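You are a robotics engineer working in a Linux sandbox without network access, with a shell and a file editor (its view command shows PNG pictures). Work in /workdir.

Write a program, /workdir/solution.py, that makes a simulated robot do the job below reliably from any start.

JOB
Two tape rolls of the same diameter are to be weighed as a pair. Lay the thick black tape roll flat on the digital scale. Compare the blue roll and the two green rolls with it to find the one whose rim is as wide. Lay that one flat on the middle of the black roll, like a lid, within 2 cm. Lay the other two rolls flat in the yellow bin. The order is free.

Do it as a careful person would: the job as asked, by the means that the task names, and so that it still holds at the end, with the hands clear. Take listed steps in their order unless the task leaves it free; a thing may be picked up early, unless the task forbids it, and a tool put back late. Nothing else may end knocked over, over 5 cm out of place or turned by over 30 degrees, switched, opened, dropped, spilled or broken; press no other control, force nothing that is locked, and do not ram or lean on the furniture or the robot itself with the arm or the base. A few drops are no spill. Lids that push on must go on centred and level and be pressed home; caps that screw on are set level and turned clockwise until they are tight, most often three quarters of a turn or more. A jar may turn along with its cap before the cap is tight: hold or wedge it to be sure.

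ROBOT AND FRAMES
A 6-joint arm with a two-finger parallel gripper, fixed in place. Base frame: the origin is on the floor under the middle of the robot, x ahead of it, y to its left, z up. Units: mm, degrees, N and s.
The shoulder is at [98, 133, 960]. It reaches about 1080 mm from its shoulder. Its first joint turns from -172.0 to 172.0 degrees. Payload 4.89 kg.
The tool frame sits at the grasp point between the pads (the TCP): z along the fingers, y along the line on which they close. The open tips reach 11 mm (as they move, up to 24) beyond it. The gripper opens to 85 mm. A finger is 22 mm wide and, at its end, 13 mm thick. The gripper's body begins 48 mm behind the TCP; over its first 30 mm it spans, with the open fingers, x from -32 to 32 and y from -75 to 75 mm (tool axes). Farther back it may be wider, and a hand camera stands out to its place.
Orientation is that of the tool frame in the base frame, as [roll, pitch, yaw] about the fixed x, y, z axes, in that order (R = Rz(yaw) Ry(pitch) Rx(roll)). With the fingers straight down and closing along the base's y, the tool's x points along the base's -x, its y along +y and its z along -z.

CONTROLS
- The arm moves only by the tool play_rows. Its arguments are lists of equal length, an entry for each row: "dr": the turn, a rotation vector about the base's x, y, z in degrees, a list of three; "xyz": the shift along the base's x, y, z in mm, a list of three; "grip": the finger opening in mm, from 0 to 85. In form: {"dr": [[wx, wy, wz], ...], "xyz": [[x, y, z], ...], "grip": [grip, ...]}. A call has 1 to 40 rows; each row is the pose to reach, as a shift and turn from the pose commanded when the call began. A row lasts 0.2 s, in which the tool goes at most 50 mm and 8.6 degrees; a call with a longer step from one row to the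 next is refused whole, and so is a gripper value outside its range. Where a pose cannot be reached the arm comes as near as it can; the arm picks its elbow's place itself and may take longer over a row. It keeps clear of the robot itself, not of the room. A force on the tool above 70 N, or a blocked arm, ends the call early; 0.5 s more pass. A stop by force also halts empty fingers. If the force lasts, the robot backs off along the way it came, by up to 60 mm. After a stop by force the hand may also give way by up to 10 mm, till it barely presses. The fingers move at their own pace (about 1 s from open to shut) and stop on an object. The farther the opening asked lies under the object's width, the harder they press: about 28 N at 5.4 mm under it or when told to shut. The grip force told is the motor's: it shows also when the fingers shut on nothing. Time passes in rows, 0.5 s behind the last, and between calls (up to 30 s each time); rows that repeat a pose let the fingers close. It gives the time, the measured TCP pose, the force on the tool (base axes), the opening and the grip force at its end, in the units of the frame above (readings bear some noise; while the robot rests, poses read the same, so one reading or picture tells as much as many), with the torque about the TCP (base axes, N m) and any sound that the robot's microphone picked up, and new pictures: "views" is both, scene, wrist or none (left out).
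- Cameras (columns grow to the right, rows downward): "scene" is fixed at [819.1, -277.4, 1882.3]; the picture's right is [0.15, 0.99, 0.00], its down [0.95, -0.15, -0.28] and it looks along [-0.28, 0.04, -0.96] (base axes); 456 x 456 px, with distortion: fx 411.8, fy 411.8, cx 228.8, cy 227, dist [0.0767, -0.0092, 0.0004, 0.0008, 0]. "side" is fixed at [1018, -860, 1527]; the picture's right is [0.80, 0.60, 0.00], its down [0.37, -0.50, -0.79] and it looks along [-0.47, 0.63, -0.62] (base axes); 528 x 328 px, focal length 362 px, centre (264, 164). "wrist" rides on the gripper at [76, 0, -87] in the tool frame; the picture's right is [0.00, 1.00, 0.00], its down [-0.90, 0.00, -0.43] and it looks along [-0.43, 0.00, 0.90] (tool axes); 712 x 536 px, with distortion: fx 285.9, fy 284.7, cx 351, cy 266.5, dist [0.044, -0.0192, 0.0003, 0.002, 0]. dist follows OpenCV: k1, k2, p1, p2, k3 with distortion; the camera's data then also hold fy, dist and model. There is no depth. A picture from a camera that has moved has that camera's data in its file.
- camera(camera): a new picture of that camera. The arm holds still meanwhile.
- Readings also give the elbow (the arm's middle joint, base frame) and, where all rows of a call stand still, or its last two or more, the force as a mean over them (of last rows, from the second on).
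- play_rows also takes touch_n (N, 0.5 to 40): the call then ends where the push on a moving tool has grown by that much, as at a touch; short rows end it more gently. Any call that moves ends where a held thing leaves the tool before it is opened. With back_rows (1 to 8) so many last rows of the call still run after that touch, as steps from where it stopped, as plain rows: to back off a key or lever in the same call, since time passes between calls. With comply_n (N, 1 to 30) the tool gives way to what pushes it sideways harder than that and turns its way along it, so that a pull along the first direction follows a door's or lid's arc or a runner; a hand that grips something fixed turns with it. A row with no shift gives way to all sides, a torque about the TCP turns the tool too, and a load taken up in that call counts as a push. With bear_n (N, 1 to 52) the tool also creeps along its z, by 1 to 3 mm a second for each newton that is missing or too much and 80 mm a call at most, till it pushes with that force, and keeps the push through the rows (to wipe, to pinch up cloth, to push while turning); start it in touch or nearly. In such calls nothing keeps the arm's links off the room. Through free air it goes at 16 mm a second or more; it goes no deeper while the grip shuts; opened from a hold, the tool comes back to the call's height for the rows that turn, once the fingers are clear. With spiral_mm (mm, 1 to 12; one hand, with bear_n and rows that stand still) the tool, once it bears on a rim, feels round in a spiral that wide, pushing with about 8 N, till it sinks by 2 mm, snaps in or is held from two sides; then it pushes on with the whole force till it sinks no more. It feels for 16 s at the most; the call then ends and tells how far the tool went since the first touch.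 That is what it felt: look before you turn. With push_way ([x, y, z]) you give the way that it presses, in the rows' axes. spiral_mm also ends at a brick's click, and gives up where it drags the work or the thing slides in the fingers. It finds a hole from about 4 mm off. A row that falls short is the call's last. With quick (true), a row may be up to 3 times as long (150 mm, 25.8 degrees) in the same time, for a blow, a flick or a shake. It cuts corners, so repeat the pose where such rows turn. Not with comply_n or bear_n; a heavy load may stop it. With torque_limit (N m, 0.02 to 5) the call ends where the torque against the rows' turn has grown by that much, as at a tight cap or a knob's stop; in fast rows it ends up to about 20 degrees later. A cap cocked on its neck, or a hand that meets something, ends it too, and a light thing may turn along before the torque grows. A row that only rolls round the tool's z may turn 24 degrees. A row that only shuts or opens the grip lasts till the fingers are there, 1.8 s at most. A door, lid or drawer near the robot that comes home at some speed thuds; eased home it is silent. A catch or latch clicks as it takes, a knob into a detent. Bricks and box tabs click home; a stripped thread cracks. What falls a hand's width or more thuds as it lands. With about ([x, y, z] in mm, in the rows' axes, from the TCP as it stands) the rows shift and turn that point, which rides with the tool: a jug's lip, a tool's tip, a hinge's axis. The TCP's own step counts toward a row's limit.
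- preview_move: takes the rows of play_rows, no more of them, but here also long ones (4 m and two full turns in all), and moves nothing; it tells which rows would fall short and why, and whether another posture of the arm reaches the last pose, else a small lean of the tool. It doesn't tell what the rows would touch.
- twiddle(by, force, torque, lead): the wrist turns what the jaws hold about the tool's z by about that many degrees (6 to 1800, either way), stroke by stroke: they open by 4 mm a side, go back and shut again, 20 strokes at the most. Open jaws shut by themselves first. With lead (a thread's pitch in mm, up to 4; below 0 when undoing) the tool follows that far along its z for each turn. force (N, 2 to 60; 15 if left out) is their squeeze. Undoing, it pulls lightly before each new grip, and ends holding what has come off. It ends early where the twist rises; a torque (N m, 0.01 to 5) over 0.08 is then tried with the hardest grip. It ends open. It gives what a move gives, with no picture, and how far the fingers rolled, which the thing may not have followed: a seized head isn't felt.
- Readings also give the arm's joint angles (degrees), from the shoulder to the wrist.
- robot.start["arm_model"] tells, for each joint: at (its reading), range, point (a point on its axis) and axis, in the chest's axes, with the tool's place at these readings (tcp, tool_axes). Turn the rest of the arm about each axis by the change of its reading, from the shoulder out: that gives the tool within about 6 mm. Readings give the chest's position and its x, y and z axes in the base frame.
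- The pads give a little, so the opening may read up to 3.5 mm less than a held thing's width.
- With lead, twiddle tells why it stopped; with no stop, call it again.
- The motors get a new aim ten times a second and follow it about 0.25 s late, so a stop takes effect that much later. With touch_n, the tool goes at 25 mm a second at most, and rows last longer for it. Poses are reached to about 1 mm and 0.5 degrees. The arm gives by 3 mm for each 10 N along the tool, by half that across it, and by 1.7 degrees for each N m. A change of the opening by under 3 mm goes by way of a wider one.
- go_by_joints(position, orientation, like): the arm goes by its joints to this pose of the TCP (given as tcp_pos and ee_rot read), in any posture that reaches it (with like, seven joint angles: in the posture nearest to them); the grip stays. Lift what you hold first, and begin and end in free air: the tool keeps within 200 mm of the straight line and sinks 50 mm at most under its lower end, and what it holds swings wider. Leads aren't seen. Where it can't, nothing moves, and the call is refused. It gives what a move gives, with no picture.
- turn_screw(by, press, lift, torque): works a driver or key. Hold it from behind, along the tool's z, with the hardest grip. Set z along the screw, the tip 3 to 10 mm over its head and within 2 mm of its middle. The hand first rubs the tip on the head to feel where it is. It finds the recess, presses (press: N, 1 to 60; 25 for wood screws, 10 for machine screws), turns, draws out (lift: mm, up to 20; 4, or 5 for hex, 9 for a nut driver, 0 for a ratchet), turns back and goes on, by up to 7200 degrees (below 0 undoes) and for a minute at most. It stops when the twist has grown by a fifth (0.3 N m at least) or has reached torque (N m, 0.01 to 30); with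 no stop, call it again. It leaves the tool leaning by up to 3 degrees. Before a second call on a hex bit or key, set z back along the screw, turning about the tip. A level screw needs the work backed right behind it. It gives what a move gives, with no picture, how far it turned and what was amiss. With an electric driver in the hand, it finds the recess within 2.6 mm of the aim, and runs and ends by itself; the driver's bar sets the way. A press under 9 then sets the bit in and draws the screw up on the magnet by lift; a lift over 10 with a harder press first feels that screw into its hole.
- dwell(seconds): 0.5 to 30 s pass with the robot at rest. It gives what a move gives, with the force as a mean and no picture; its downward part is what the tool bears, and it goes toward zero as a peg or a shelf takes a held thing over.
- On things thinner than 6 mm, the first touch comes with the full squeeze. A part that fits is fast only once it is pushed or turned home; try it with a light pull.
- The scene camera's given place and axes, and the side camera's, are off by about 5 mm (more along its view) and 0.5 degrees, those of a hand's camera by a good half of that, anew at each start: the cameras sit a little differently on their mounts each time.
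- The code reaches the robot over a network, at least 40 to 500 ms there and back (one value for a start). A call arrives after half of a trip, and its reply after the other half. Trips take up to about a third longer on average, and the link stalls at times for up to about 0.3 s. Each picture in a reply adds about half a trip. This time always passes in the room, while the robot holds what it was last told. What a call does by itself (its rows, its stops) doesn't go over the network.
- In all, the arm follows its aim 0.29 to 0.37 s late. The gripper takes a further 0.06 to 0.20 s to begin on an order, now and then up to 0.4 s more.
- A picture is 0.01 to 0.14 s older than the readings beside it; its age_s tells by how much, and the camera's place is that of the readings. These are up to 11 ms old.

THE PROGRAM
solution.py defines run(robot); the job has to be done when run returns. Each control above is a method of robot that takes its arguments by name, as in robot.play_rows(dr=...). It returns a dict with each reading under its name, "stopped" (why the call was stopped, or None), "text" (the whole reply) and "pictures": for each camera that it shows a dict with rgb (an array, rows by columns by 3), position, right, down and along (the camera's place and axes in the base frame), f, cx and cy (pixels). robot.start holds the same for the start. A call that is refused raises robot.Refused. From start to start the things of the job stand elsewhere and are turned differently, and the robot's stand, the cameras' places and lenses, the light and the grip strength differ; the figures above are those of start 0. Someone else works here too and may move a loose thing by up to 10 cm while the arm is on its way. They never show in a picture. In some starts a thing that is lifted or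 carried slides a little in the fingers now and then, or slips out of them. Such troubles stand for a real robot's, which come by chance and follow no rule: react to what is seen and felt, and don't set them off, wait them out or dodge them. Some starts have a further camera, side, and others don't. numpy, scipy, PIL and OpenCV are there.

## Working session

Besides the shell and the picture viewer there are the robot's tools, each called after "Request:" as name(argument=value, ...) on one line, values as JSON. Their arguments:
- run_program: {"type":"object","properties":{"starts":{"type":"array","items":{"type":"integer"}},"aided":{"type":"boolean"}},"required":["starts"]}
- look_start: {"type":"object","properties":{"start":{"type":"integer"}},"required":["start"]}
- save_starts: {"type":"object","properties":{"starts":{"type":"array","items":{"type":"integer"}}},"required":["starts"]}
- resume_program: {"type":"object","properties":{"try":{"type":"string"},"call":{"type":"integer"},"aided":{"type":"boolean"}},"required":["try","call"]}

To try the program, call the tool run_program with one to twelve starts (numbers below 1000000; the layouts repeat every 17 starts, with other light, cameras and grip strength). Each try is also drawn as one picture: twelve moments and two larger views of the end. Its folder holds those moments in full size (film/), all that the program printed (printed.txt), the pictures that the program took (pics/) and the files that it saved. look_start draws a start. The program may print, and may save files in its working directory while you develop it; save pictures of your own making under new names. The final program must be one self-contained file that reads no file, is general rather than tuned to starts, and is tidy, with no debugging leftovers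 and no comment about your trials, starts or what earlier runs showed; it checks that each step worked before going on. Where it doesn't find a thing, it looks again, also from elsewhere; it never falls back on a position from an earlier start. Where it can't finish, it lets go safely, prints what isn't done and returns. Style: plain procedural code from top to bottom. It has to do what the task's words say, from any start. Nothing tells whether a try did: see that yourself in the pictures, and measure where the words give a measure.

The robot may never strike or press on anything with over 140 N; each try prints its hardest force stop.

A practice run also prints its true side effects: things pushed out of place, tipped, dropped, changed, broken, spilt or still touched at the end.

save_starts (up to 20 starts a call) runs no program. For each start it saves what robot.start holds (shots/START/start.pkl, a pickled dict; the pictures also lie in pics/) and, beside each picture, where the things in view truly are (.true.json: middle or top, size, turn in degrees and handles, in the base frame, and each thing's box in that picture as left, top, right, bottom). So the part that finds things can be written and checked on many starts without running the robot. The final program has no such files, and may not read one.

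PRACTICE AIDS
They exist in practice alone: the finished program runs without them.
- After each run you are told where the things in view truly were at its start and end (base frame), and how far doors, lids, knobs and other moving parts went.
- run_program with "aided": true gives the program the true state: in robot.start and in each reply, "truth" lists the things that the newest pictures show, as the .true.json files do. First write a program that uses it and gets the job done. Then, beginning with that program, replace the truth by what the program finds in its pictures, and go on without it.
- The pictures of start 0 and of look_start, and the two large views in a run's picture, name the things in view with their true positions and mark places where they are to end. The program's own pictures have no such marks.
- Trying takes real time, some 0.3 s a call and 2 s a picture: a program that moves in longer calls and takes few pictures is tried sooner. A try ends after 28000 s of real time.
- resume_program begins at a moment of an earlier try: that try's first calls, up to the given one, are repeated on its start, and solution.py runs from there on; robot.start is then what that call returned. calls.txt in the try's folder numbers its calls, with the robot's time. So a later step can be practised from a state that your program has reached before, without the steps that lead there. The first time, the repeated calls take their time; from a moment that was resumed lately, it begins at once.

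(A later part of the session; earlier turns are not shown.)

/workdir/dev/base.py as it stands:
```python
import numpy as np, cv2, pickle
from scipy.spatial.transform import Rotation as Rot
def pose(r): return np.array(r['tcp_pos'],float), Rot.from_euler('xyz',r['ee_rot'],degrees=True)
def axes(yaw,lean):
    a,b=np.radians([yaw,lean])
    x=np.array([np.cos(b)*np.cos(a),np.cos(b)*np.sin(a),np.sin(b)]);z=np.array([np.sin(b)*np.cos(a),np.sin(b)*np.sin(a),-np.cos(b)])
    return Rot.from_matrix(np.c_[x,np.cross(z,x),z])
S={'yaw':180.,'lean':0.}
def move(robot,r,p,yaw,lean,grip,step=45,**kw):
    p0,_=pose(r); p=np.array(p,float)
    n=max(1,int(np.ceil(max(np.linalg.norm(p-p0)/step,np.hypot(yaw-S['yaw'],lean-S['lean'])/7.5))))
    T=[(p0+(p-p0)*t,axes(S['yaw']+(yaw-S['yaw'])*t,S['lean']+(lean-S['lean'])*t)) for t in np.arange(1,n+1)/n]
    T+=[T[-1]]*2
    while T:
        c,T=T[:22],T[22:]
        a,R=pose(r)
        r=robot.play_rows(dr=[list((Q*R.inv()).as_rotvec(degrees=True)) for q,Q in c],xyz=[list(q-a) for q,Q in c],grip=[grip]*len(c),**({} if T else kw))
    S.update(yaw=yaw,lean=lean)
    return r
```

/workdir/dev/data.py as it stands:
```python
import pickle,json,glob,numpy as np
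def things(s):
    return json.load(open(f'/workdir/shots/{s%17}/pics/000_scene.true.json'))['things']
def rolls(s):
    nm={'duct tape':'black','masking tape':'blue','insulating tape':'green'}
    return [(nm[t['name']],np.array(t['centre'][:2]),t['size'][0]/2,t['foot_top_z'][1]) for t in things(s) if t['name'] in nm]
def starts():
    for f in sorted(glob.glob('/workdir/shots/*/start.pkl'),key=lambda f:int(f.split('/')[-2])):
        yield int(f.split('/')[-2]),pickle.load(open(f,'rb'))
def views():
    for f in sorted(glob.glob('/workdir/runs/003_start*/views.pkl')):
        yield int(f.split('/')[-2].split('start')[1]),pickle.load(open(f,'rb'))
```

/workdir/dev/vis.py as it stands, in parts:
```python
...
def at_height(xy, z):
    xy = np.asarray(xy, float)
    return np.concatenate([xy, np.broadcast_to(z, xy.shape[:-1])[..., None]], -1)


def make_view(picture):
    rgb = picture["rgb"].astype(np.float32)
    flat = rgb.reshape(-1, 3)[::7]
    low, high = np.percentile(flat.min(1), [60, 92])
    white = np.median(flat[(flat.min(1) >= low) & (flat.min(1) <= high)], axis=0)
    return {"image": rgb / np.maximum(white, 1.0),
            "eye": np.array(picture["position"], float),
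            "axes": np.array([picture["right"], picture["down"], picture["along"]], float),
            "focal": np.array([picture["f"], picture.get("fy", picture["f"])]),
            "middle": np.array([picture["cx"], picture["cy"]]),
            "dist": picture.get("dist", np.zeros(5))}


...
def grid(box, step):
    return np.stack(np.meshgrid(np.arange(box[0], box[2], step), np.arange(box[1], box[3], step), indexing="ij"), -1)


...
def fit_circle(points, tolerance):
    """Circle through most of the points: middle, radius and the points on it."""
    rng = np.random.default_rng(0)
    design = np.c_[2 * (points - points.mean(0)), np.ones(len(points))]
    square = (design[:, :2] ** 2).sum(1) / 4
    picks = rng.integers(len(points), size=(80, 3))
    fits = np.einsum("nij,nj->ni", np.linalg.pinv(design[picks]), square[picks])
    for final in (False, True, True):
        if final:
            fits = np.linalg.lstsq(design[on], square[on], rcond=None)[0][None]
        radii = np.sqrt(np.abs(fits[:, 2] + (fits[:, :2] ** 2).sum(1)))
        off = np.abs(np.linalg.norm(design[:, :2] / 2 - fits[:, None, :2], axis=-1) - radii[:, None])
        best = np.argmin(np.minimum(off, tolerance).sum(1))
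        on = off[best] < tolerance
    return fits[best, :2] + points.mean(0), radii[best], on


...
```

View /workdir/dev/m1.png

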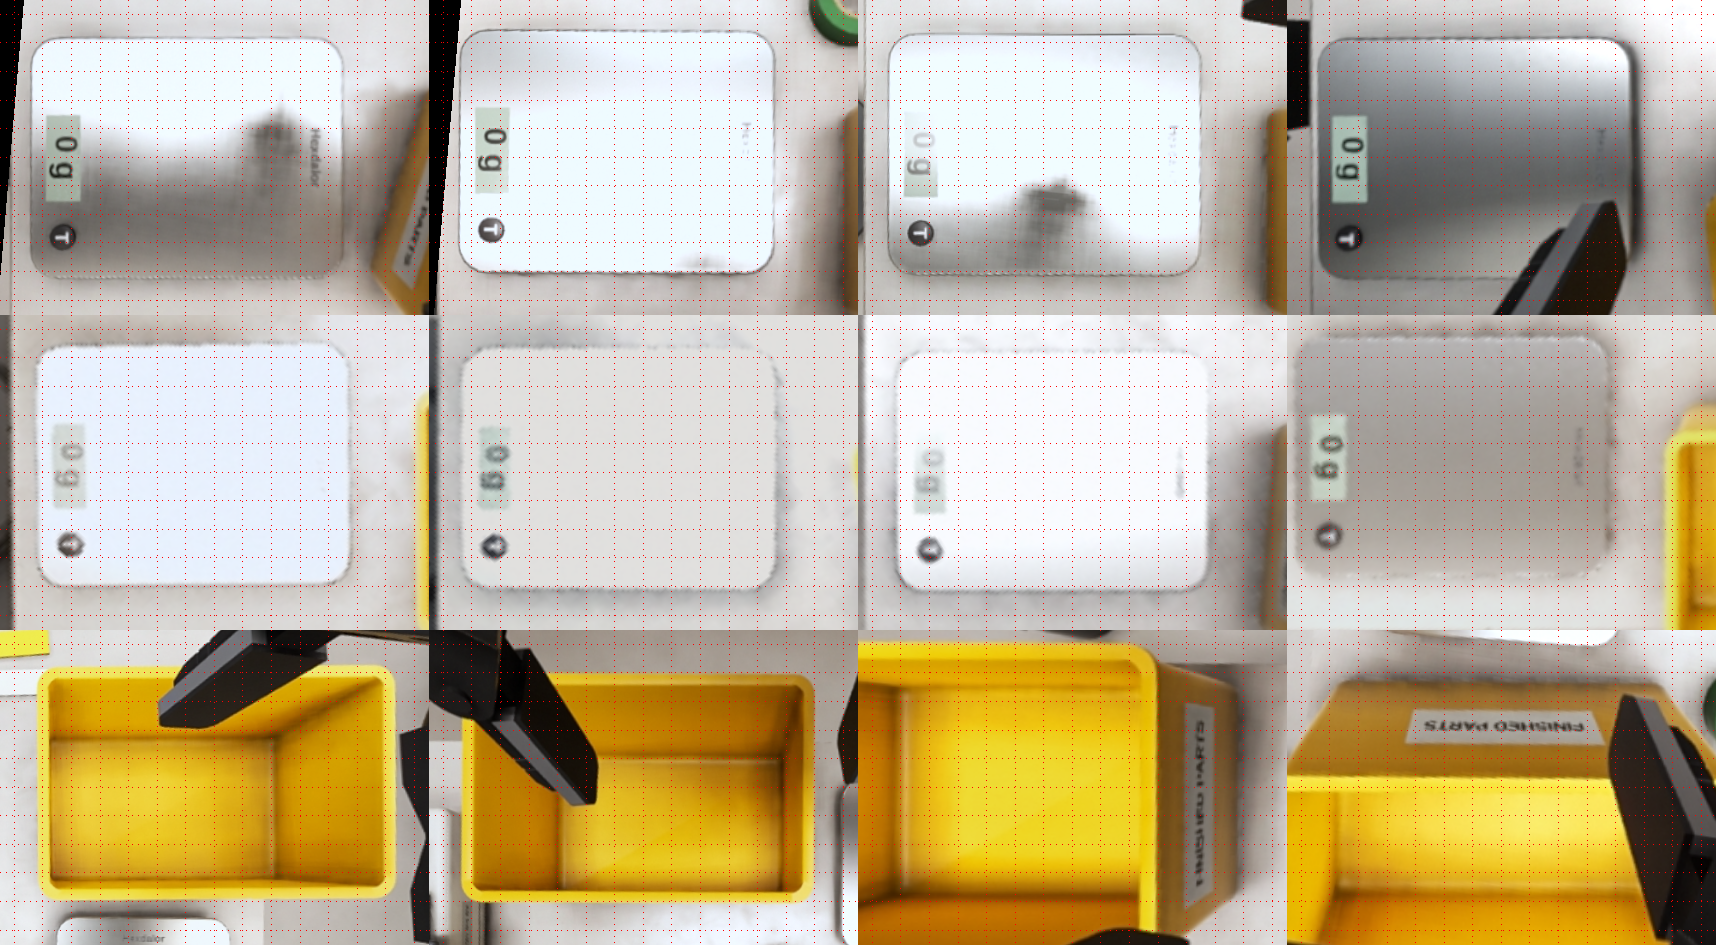

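```bash
cd /workdir && cat > dev/binfit.py <<'E'
import sys;sys.path.insert(0,'dev')
from vis import *
from base import axes
import itertools
def tip(o): return np.interp(o,[0,20,40,62,85],[24,24,22,18,11])
def hand(o):
    t=tip(o);h=o/2
    boxes=[((-11,11),(h,h+13),(t-38,t)),((-18,18),(h,min(h+32,75)),(-48,t-38)),((-19,19),(40,75),(-95,-34)),((-32,32),(0,42),(-98,-48)),((-38,38),(0,30),(-200,-98)),((-54,-31),(0,17),(-121,-82)),((62,98),(0,14),(-114,-90)),((78,88),(0,14),(-90,-82))]
    P=[]
    for b in boxes:
        P+=list(itertools.product(*[np.linspace(a,c,max(2,int((c-a)/12)+1)) for a,c in b]))
    P=np.array(P);return np.r_[P,P*[1,-1,1]]
def wall(P):
    inside=np.minimum(71-abs(P[...,0]),113.5-abs(P[...,1]))
    up=P[...,2]-110
    side=np.maximum(inside,-8-inside)
    return np.where(up>0,np.hypot(up,np.maximum(side,0)),inside)
for lean in (-10,0,5,8,11,14,17,20,25,30):
  out=[]
  for name,yaws in (('any',range(0,360,10)),('same side',range(-80,81,10)),('far side',[y for y in range(-80,81,10) if abs(y)>=20])):
    C=[];L=[];W=[];Y=[]
    H=np.r_[hand(62),hand(70)]
    for yaw in yaws:
        R=axes(yaw,lean).as_matrix(); b=np.radians(abs(lean))
        z=4+3.5+18*np.cos(b)+11*np.sin(b)
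        P=H@R.T+np.r_[-11*R[:2,2],z]; P=P[P[:,2]<135]
        g=grid((-36,-78,37,79),3.).reshape(-1,2)
        w=np.minimum(wall(P[None]+at_height(g,0.)[:,None]).min(1),np.minimum(40-abs(g[:,0]),82.5-abs(g[:,1])))
        low=P[P[:,2]<28][:,:2]; low=low[np.linspace(0,len(low)-1,16).astype(int)] if 0 else low
        for c,ww in zip(g[w>1],w[w>1]): C.append(c);L.append(low+c);W.append(ww);Y.append(yaw)
    if not C: out.append('none');continue
    C=np.array(C);W=np.array(W);n=max(map(len,L));L=np.array([np.r_[l,np.repeat(l[:1],n-len(l),0)] for l in L])
    best=(-99,)
    seen=set()
    for i in np.argsort(-W):
        if tuple(C[i]) in seen or W[i]<best[0]: continue
        seen.add(tuple(C[i]))
        m=np.minimum(W,np.minimum(np.linalg.norm(C-C[i],axis=1)-62,np.linalg.norm(L-C[i],axis=2).min(1)-31))
        j=m.argmax()
        if min(W[i],m[j])>best[0]: best=(min(W[i],m[j]),C[i].tolist(),Y[i],C[j].tolist(),Y[j])
    out.append(f'{name}: one {W.max():.1f} two {best[0]:.1f} {best[1:]}')
  print(lean,' | '.join(out))
E
time python3 dev/binfit.py
```

```text
-10 none | none | none
0 any: one 1.3 two 1.3 ([0.0, -33.0], 230, [0.0, 33.0], 230) | same side: one 1.3 two 1.3 ([0.0, -33.0], -50, [0.0, 33.0], -50) | far side: one 1.3 two 1.3 ([0.0, -33.0], -50, [0.0, 33.0], -50)
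5 any: one 11.5 two 11.5 ([-27.0, 27.0], 180, [27.0, -27.0], 0) | same side: one 11.5 two 5.5 ([30.0, -33.0], 0, [-3.0, 27.0], -30) | far side: one 7.2 two 5.3 ([0.0, -30.0], -30, [6.0, 39.0], 40)
8 any: one 13.0 two 11.5 ([27.0, 27.0], 0, [-27.0, -24.0], 190) | same side: one 13.0 two 5.1 ([33.0, -33.0], 0, [3.0, 27.0], -30) | far side: one 9.2 two 4.8 ([0.0, -36.0], -30, [15.0, 36.0], 30)
11 any: one 13.2 two 11.5 ([27.0, 27.0], 0, [-27.0, -24.0], 190) | same side: one 13.2 two 4.5 ([6.0, -36.0], -30, [18.0, 39.0], 30) | far side: one 12.6 two 4.5 ([6.0, -36.0], -30, [18.0, 39.0], 30)
14 any: one 16.0 two 11.5 ([-27.0, -27.0], 180, [27.0, 24.0], 10) | same side: one 16.0 two 5.8 ([12.0, -39.0], -30, [21.0, 39.0], 30) | far side: one 14.3 two 5.8 ([12.0, -39.0], -30, [21.0, 39.0], 30)
17 any: one 12.8 two 12.2 ([27.0, -24.0], 0, [-27.0, 27.0], 160) | same side: one 12.8 two 5.2 ([15.0, -39.0], -30, [24.0, 39.0], 30) | far side: one 12.2 two 5.2 ([15.0, 39.0], 30, [24.0, -39.0], -30)
20 any: one 9.6 two 9.6 ([-30.0, -27.0], 180, [30.0, 15.0], 0) | same side: one 9.6 two 5.3 ([24.0, -42.0], -30, [24.0, 42.0], 30) | far side: one 9.3 two 5.3 ([24.0, 42.0], 30, [24.0, -42.0], -30)
25 any: one 5.1 two 5.1 ([-30.0, -9.0], 150, [30.0, 21.0], 30) | same side: one 5.1 two 5.1 ([30.0, -42.0], -30, [30.0, 42.0], 30) | far side: one 5.1 two 5.1 ([30.0, 42.0], 30, [30.0, -42.0], -30)
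30 none | none | none
real	2m4.120s
user	1m30.932s
sys	0m25.218s
```

```bash
cd /workdir && mkdir -p src && cat > src/a_head.py <<'E'
"""Weighs two tape rolls of the same diameter as a pair and lays the other two in the bin.

All places are in the base frame, in mm and degrees. The hand's attitude is given by two angles:
yaw, the bearing of its camera side, and lean, by which that side is raised.
"""

import itertools
import warnings

import cv2
import numpy as np
from scipy.ndimage import distance_transform_edt, map_coordinates
from scipy.optimize import least_squares
from scipy.spatial.transform import Rotation

COLOURS = ("black", "blue", "green", "green")
ROUGH_BENCH = 850.0                     # only a level to begin the search on; the bench is measured
CARRY_HEIGHT = 135.0                    # of the lowest point of hand and load, over the bench

BIN_RIM = np.array([79.0, 121.5])       # half width and half length, outside
BIN_INSIDE = np.array([71.0, 113.5])
BIN_HEIGHT = 110.0
BIN_FLOOR = 4.0
SCALE_TOP = np.array([85.0, 110.0])     # half width and half length
SCALE_HEIGHT = 18.0
SCALE_BUTTON = np.array([55.0, -87.0])  # from the scale's middle, in its own axes
SCALE_PAN = np.array([0.0, 18.0])

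OPEN = 85.0
CARDBOARD = 3.2                         # thickness of a roll's core
CAMERA_PLACE = np.array([76.0, 0.0, -87.0])
CAMERA_AXES = np.array([[0.0, 1.0, 0.0], [-0.903, 0.0, -0.43], [-0.43, 0.0, 0.903]])


class Setback(Exception):
    """A step did not work out and has to be begun again."""


# ---------------------------------------------------------------- geometry

def ramp(value, low, high):
    return np.clip((value - low) / (high - low), 0.0, 1.0)


def length(vectors):
    return np.linalg.norm(vectors, axis=-1)


def unit(degrees):
    angle = np.radians(degrees)
    return np.stack([np.cos(angle), np.sin(angle)], -1)


def bearing(vectors):
    return np.degrees(np.arctan2(vectors[..., 1], vectors[..., 0]))


def at_height(xy, z):
    xy = np.asarray(xy, float)
    return np.concatenate([xy, np.broadcast_to(z, xy.shape[:-1])[..., None]], -1)


def grid(middle, half, step):
    steps = np.arange(-int(half / step), int(half / step) + 1) * step
    return np.stack(np.meshgrid(middle[0] + steps, middle[1] + steps, indexing="ij"), -1)


def to_base(thing, local):
    return thing["xy"] + local @ unit(thing["yaw"] + np.array([0.0, 90.0]))


def to_local(thing, xy):
    return (xy - thing["xy"]) @ unit(thing["yaw"] + np.array([0.0, 90.0])).T


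def on_level(eye, points, z):
    """Where the rays from the eye through the points meet the level z."""
    return eye + (points - eye) * (z - eye[..., 2:]) / (points[..., 2:] - eye[..., 2:])


def fit_circle(points, tolerance):
    """The circle through most of the points: its middle, its radius and which points are on it."""
    mean = points.mean(0)
    design = np.c_[2 * (points - mean), np.ones(len(points))]
    square = length(points - mean) ** 2
    picks = np.random.default_rng(0).integers(len(points), size=(80, 3))
    fits = np.einsum("nij,nj->ni", np.linalg.pinv(design[picks]), square[picks])
    for _ in range(3):
        radii = np.sqrt(np.abs(fits[:, 2] + length(fits[:, :2]) ** 2))
        off = np.abs(length(points - mean - fits[:, None, :2]) - radii[:, None])
        best = np.argmin(np.minimum(off, tolerance).sum(1))
        middle, radius, on = fits[best, :2] + mean, radii[best], off[best] < tolerance
        fits = np.linalg.lstsq(design[on], square[on], rcond=None)[0][None]
    return middle, radius, on


E
cat > src/b_pics.py <<'E'
# ---------------------------------------------------------------- pictures

def make_view(picture, mount=np.zeros(6)):
    """A white-balanced picture with its camera, corrected by the mount's shift and turn."""
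    rgb = picture["rgb"].astype(np.float32)
    some = rgb.reshape(-1, 3)[::7]
    low, high = np.percentile(some.min(1), [60, 92])
    white = np.median(some[(some.min(1) >= low) & (some.min(1) <= high)], axis=0)
    axes = np.array([picture["right"], picture["down"], picture["along"]], float)
    return {"image": rgb / np.maximum(white, 1.0),
            "eye": picture["position"] + mount[:3] @ axes,
            "axes": Rotation.from_rotvec(mount[3:], degrees=True).as_matrix().T @ axes,
            "focal": np.array([picture["f"], picture.get("fy", picture["f"])]),
            "middle": np.array([picture["cx"], picture["cy"]]),
            "dist": picture.get("dist", np.zeros(5))}


def project(view, points):
    local = (points - view["eye"]) @ view["axes"].T
    depth = np.maximum(local[..., 2], 1.0)
    x, y = local[..., 0] / depth, local[..., 1] / depth
    k1, k2, p1, p2, k3 = view["dist"]
    rr = np.minimum(x * x + y * y, 2.6)
    gain = 1 + rr * (k1 + rr * (k2 + rr * k3))
    bent = np.stack([x * gain + 2 * p1 * x * y + p2 * (rr + 2 * x * x),
                     y * gain + 2 * p2 * x * y + p1 * (rr + 2 * y * y)], -1)
    return bent * view["focal"] + view["middle"]


def sample(view, points, image=None):
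    """What the picture shows at a table of points; NaN where they are outside it."""
    pixels = np.clip(project(view, points), -99, 9999).astype(np.float32)
    return cv2.remap(view["image"] if image is None else image, pixels, None, cv2.INTER_LINEAR,
                     borderMode=cv2.BORDER_CONSTANT, borderValue=(np.nan,) * 4)


def coolness(rgb):
    return (rgb[..., 1:].max(-1) - rgb[..., 0]) / (rgb.max(-1) + 0.03)


def warmth(rgb):
    return (rgb[..., 0] - rgb[..., 2]) / (rgb.max(-1) + 0.01)


def yellowness(rgb):
    return np.maximum(rgb[..., :2].min(-1) - rgb[..., 2], 0)


def tape_mask(rgb):
    dark = ramp(rgb.max(-1), 0.68, 0.54) * ramp(warmth(rgb), 0.3, 0.18)
    return np.nan_to_num(np.maximum(dark, ramp(coolness(rgb), 0.06, 0.16))).astype(np.float32)


def steepest(profiles, steps, either_way=False):
    """Place and slope of the steepest rise in each row of profiles."""
    slope = cv2.GaussianBlur(np.gradient(profiles, axis=1), (7, 1), 0)
    slope = np.nan_to_num(np.abs(slope) if either_way else slope, nan=-1)
    peak = np.clip(slope.argmax(1), 1, len(steps) - 2)
    before, top, after = (slope[np.arange(len(slope)), peak + k] for k in (-1, 0, 1))
    shift = np.clip(0.5 * (before - after) / np.minimum(before - 2 * top + after, -1e-9), -1, 1)
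    step = steps[1] - steps[0]
    return steps[peak] + shift * step, np.where((top >= before) & (top >= after), top, 0) / step


# ---------------------------------------------------------------- finding the rolls

def along_spokes(view, middle, spokes, radii, z):
    return sample(view, at_height(middle + spokes[:, None] * radii[:, None], z))


def rough_core_edge(view, middle, spokes, core, z):
    """On each spoke, the radius from which the tape's colour holds."""
    steps = core * np.linspace(0.6, 1.7, 56)
    rgb = along_spokes(view, middle, spokes, steps, z)
    tape = np.nanmedian(rgb[:, 26:34].reshape(-1, 3), axis=0)
    unlike = np.abs(rgb - tape).max(-1) + 0.7 * np.abs(warmth(rgb) - warmth(tape))
    unlike = ramp(np.nan_to_num(unlike, nan=0.16), 0.08, 0.24)
    fall = np.stack([unlike[:, i - 3:i].mean(1) - unlike[:, i:i + 12].mean(1) for i in range(3, 42)], 1)
    return steps[3 + fall.argmax(1)], fall.max(1) > 0.4


def measure_ring(view, middle, core, z):
    """Fits the circle between a roll's tape and its cardboard core, as it shows on the level z."""
    spokes = unit(np.arange(0, 360, 5.0))
    pixel = length(at_height(middle, z) - view["eye"]) / view["focal"][0]
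    for rough in (True, True, False, False):
        if rough:
            radii, good = rough_core_edge(view, middle, spokes, core, z)
            radii = radii - 0.5 * pixel
        else:
            steps = core + np.linspace(-1, 1, 21) * (1.6 + 0.7 * pixel)
            radii, slope = steepest(-along_spokes(view, middle, spokes, steps, z)[..., 0], steps)
            good = slope * max(pixel, 0.8) > 0.03
        if good.sum() < 30:
            return None
        tolerance = (1.2 if rough else 0.5) + 0.3 * pixel
        middle, core, on = fit_circle(middle + spokes[good] * radii[good, None], tolerance)
        if on.sum() < 30 or not 14 < core < 110:
            return None

    spokes = spokes[good][on]
    steps = core + np.array([-CARDBOARD / 2, 0.14 * core, 0.24 * core])
    shades = np.nanmedian(along_spokes(view, middle, spokes, steps, z), axis=0)
    card, tape = shades[0], shades[1:].mean(0)
    if not (tape_mask(tape) > 0.5 and card[0] > tape[0] + 0.08 and warmth(card) > warmth(tape) + 0.04):
        return None
    colour = "black" if coolness(tape) < 0.14 else "blue" if tape[2] > tape[1] else "green"

    rim = np.nan
    far_side = spokes[spokes @ (middle - view["eye"][:2]) > 0]
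    if len(far_side) > 8:
        steps = core * np.linspace(1.15, 2.1, 80)
        unlike = np.abs(along_spokes(view, middle, far_side, steps, z) - tape).max(-1)
        rim = np.median(steepest(np.minimum(unlike, 0.5), steps)[0])
    return {"colour": colour, "point": at_height(middle, z), "core": core, "rim": rim,
            "cover": len(spokes) / 72, "view": view}


def find_rings(view, middle, half, z):
    """The top faces of all flat-lying rolls in a square, as they show on the level z."""
    step = 2.0
    cells = grid(middle, half, step)
    mask = tape_mask(sample(view, at_height(cells, z)))
    best, size = np.zeros_like(mask), np.zeros_like(mask)
    for core in 15 * 1.09 ** np.arange(19):
        radius = length(grid((0, 0), 1.4 * core, step)) / core
        tape, hole = (radius > 1.05) & (radius < 1.33), (radius > 0.68) & (radius < 0.95)
        score = cv2.filter2D(mask, -1, tape / tape.sum() - hole / hole.sum())
        size[score > best] = core
        best = np.maximum(best, score)
    peaks = np.argwhere((best > 0.36) & (best == cv2.dilate(best, np.ones((15, 15)))))
    rings = []
    for i, j in sorted(peaks, key=lambda peak: -best[tuple(peak)])[:25]:
        ring = measure_ring(view, cells[i, j], size[i, j], z)
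        if ring and all(length(ring["point"] - other["point"]) > ring["core"] for other in rings):
            rings.append(ring)
    return rings


def ring_place(ring, core):
    """Where the top face is, if the core truly has this radius."""
    eye = ring["view"]["eye"]
    return eye + (ring["point"] - eye) * core / ring["core"]


def triangulate(rings, core):
    """The middle of the top face that these rings show, from their rays and sizes."""
    weight, moment = np.zeros((3, 3)), np.zeros(3)
    for ring in rings:
        ray = ring["point"] - ring["view"]["eye"]
        trust = (np.eye(3) - 0.98 * np.outer(ray, ray) / (ray @ ray)) * ring["cover"] ** 2
        weight += trust
        moment += trust @ ring_place(ring, core)
    return np.linalg.solve(weight, moment)


def group(rings, belong_together):
    groups = []
    for ring in rings:
        home = next((g for g in groups if g[-1]["colour"] == ring["colour"] and belong_together(g[-1], ring)), None)
        if home is None:
            groups.append([ring])
        else:
            home.append(ring)
    return groups


def adjust(groups):
    """Solves for the hand camera's mount error together with each roll's top and core radius."""
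    owner = np.concatenate([[k] * len(rings) for k, rings in enumerate(groups)])
    rings = sum(groups, [])
    eyes, axes = (np.array([ring["view"][key] for ring in rings]) for key in ("eye", "axes"))
    points, cores, cover = (np.array([ring[key] for ring in rings]) for key in ("point", "core", "cover"))
    rays = np.einsum("nij,nj->ni", axes, points - eyes)

    def misfit(x):
        turned = rays @ Rotation.from_rotvec(x[3:6], degrees=True).as_matrix().T
        eye, ray = eyes + x[:3] @ axes, np.einsum("ni,nij->nj", turned, axes)
        tops = x[6:].reshape(-1, 4)[owner]
        scale = (tops[:, 2] - eye[:, 2]) / ray[:, 2]
        off = np.c_[(eye + ray * scale[:, None] - tops[:, :3])[:, :2], cores * scale - tops[:, 3]]
        return np.r_[x[:3] / 6, x[3:6] / 0.6, (off * cover[:, None] ** 2).ravel() / 0.4]

    guess = np.concatenate([np.zeros(6)] + [np.r_[g[-1]["point"], g[-1]["core"]] for g in groups])
    fit = least_squares(misfit, least_squares(misfit, guess, loss="soft_l1").x, loss="cauchy", f_scale=2)
    return fit.x[:6], fit.x[6:].reshape(-1, 4), length(fit.fun[6:].reshape(-1, 3)) * 0.4


# ---------------------------------------------------------------- finding the bin and the scale

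def bin_evidence(rgb, step):
    """For each cell, how well the rim of an unturned bin fits around it."""
    yellow = np.nan_to_num(yellowness(rgb))
    sides = []
    for axis, sign in itertools.product((0, 1), (-1, 1)):
        fall = ramp(-sign * np.gradient(yellow, axis=axis), 0.02, 0.1)
        sides.append(side_mean(fall, BIN_RIM, axis, sign, step))
    inside = cv2.blur(ramp(yellow, 0.1, 0.25), tuple(int(2 * half / step) for half in BIN_INSIDE[::-1]))
    return np.mean(sides, axis=0) * np.minimum(inside / 0.7, 1)


def scale_evidence(rgb, step):
    """For each cell, how well an unturned scale fits: outline, dark button and a bare pan."""
    grey = np.log(rgb.mean(-1) + 0.1)
    slopes = np.nan_to_num(np.abs(np.gradient(grey)))
    sides = [side_mean(ramp(slopes[axis] - slopes[1 - axis], 0.003, 0.025), SCALE_TOP, axis, sign, step)
             for axis, sign in itertools.product((0, 1), (-1, 1))]
    clutter = np.nan_to_num(ramp(slopes.max(0), 0.03, 0.06) + ramp(np.ptp(rgb, axis=-1), 0.18, 0.3), nan=0.3)
    clutter = cv2.blur((clutter + np.nan_to_num(ramp(grey, -1.0, -1.4))).astype(np.float32), (int(130 / step),) * 2)
    grey = np.nan_to_num(grey)
    spot = cv2.blur(grey, (int(14 / step),) * 2)
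    around = cv2.blur(grey, (int(34 / step),) * 2)
    button = cv2.dilate(ramp(around - spot, 0.05, 0.2), np.ones((3, 3)))
    return (0.7 * np.mean(sides, axis=0) + 0.3 * shifted(button, SCALE_BUTTON / step)
            - 1.5 * shifted(clutter, SCALE_PAN / step))


def shifted(image, offset):
    return np.roll(image, -np.round(offset).astype(int), axis=(0, 1))


def side_mean(image, half, axis, sign, step):
    """For each cell, the mean of the image along one side of a rectangle around it."""
    along = int(2 * (half[1 - axis] - 15) / step)
    mean = cv2.blur(cv2.dilate(image, np.ones((2, 2))), (along, 1) if axis == 0 else (1, along))
    return shifted(mean, np.eye(2)[axis] * sign * half[axis] / step)


def search_outline(view, middle, half, z, evidence):
    """The place and turn in a square at which the evidence for a thing with its top at z is best."""
    step = 3.0
    cells = grid(middle, half, step)
    rgb = sample(view, at_height(cells, z))
    centre = len(cells) // 2
    best = {"score": -np.inf}
    for yaw in range(0, 360, 4):
        turn = cv2.getRotationMatrix2D((centre, centre), -yaw, 1.0)
        score = evidence(cv2.warpAffine(rgb, turn, rgb.shape[:2], borderValue=(np.nan,) * 4), step)
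        if score.max() > best["score"]:
            cell = np.array(np.unravel_index(score.argmax(), score.shape))
            xy = to_base({"xy": np.asarray(middle), "yaw": yaw}, (cell - centre) * step)
            best = {"xy": xy, "yaw": float(yaw), "top": z, "score": score.max()}
    return best


def fit_outline(views, thing, half, is_bin, free_top=False):
    """Fits a rectangular top to the edges near it; None where too little of it shows there."""
    sides = list(itertools.product((0, 1), (-1, 1)))
    normals = np.repeat([np.eye(2)[axis] * sign for axis, sign in sides], 20, axis=0)
    places = normals * half + np.abs(normals[:, ::-1]) * (half - 22) * np.tile(np.linspace(-1, 1, 20), 4)[:, None]
    x = np.r_[thing["xy"], thing["yaw"], thing["top"]]
    for reach in (16.0, 8.0, 5.0):
        steps = np.linspace(-reach, reach, 33)
        eyes, points, index = [], [], []
        for view in views:
            rgb = sample(view, at_height(to_base(thing, places[:, None] + normals[:, None] * steps[:, None]), x[3]))
            off, slope = steepest(-yellowness(rgb) if is_bin else np.log(rgb.mean(-1) + 0.1), steps, not is_bin)
            good = (slope > (0.025 if is_bin else 0.008)) & (np.nan_to_num(rgb.max(-1))[:, [0, -1]].min(1) > 0.22)
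            points.extend(at_height(to_base(thing, places + normals * off[:, None]), x[3])[good])
            eyes.extend([view["eye"]] * good.sum())
            index.extend(np.flatnonzero(good))
        if len(index) < 16:
            return None
        eyes, points, start = np.array(eyes), np.array(points), x.copy()

        def misfit(x):
            local = to_local({"xy": x[:2], "yaw": x[2]}, on_level(eyes, points, x[3])[:, :2])
            stay = (x - start) * [0.03, 0.03, 0.03, 0.03 if free_top else 30]
            return np.r_[((local - places[index]) * normals[index]).sum(1), stay]

        x = least_squares(misfit, x, loss="cauchy", f_scale=reach / 5).x
        thing = {"xy": x[:2], "yaw": x[2], "top": x[3]}
    on = np.abs(misfit(x)[:-4]) < (1.8 if is_bin else 2.5)
    counts = np.bincount(np.array(index)[on] // 20, minlength=4)
    if on.mean() < 0.55 or min(counts[:2].sum(), counts[2:].sum()) < 6:
        return None
    return thing


E
cat > dev/t4.py <<'E'
import sys,time;sys.path.insert(0,'dev')
from data import *
import warnings; warnings.simplefilter('ignore')
exec(open('src/a_head.py').read()+open('src/b_pics.py').read())
def ev(v,s,mid,half):
    o=[]
    for name,evd,z,H,isb in (('done bin',bin_evidence,960.,BIN_RIM,1),('digital scale pan',scale_evidence,868.,SCALE_TOP,0)):
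        t=[t for t in things(s) if t['name']==name][0]
        t0=time.time();b=search_outline(v,mid,half,z,evd);t0=time.time()-t0
        f=fit_outline([v],b,H,isb)
        def e(b):
            if b is None: return 'None'
            xy=b['xy'] if isb else to_base(b,SCALE_PAN); m=180 if isb else 360
            return f"{length(xy-t['top'][:2]):.0f}/{(b['yaw']-t['yaw']+m/2)%m-m/2:.0f}"
        o.append(f"{b['score']:.2f} {e(b)}>{e(f)}")
    return ' '.join(o)
if __name__=='__main__':
  L=[]
  for s,d in starts():
    v=make_view(d['pictures']['scene']); t=time.time(); L.append(f"{s}: "+ev(v,s,on_level(v['eye'],v['eye']+v['axes'][2],850)[:2],600))
  print(' | '.join(L),time.time()-t)
  for s,o in views():
    print(s,' | '.join(ev(make_view(o[n]['pictures']['wrist']),s,np.array([480.,-500]),330) for n in (2,3,4,5,8,9)))
E
python3 dev/t4.py
```

```text
0: 1.00 6/-1>4/0 0.94 7/-1>12/0 | 1: 1.00 9/1>12/0 0.92 19/7>13/1 | 2: 0.92 9/-1>8/1 0.99 6/-1>7/0 | 3: 1.00 10/-1>7/1 1.00 3/-1>6/0 | 4: 1.00 3/-1>6/-0 0.99 7/-1>5/-2 | 5: 1.00 5/1>8/1 1.00 1/-1>8/-0 | 6: 0.87 8/-3>6/-0 1.00 4/-1>5/-0 | 7: 1.00 8/-2>7/-0 1.00 9/3>11/0 | 8: 0.81 14/1>16/-1 1.00 13/-1>13/-0 | 9: 1.00 2/0>2/-1 0.97 2/-1>3/-0 | 10: 0.82 10/-1>10/-0 0.99 7/-1>7/-0 | 11: 0.99 6/0>5/0 0.93 5/-1>5/0 | 12: 1.00 12/1>11/-0 0.87 10/-1>13/0 | 13: 1.00 4/0>4/0 0.98 5/-1>None | 14: 1.00 7/0>8/-0 0.99 6/-1>10/1 | 15: 1.00 7/-1>7/0 1.00 12/3>9/0 | 16: 1.00 14/-1>15/-0 0.93 16/-1>12/-0 | 17: 0.89 10/-1>2/0 1.00 2/-1>2/0 | 18: 1.00 1/1>3/0 0.98 1/-1>2/-0 | 19: 0.95 18/-1>20/0 0.98 14/-1>20/0 13.056208372116089
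1 0.01 330/17>None 0.60 201/-97>None | 0.70 6/1>5/-0 0.70 24/-93>23/-90 | 0.40 18/1>13/-0 0.71 2/-1>3/0 | 0.46 5/-3>9/-0 0.62 7/3>2/-0 | 0.02 236/21>None 0.69 271/-93>271/-91 | 0.02 187/17>None 0.62 251/-101>252/-97
11 0.04 104/0>None 0.67 248/179>259/-180 | 0.78 2/0>3/-2 1.00 5/-1>3/1 | 0.72 3/0>3/0 0.93 3/-1>3/1 | 0.87 4/0>3/0 0.75 5/3>1/0 | 0.14 163/-76>None 0.77 4/3>5/0 | 0.23 133/-4>None 0.60 288/-157>None
12 0.01 307/81>None 0.63 255/175>None | 0.51 4/1>2/-0 0.66 323/-173>None | 0.39 20/1>15/-0 0.74 4/-1>5/1 | 0.74 1/1>1/-0 0.80 7/7>2/0 | 0.03 214/9>None 0.82 5/3>4/0 | 0.05 187/85>None 0.60 74/3>82/4
16 0.03 299/87>None 0.61 181/179>184/180 | 0.38 11/3>3/0 0.99 1/-1>3/0 | 0.31 58/-1>55/-0 0.80 4/3>3/-0 | 0.83 2/-1>2/-0 0.73 440/3>None | 0.05 203/15>None 0.77 10/3>1/-0 | 0.08 170/-89>None 0.61 261/87>None
4 0.06 203/-1>None 0.63 226/63>232/61 | 0.78 5/-1>2/-0 0.63 284/-1>284/5 | 0.56 5/3>3/0 0.97 1/-5>4/-0 | 0.93 5/-1>3/-0 0.92 4/3>2/-0 | 0.16 135/15>None 1.00 4/3>4/-0 | 0.24 10/-1>4/-0 0.72 8/-1>6/-1
6 0.12 200/85>None 0.50 275/111>264/123 | 0.84 2/-3>0/-1 0.98 3/-1>5/-0 | 0.44 49/-3>None 0.85 7/-1>5/0 | 0.90 4/-3>3/-0 0.79 260/-177>None | 0.22 135/-83>None 0.80 17/3>4/0 | 0.36 9/-3>9/-1 0.58 248/95>None
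```

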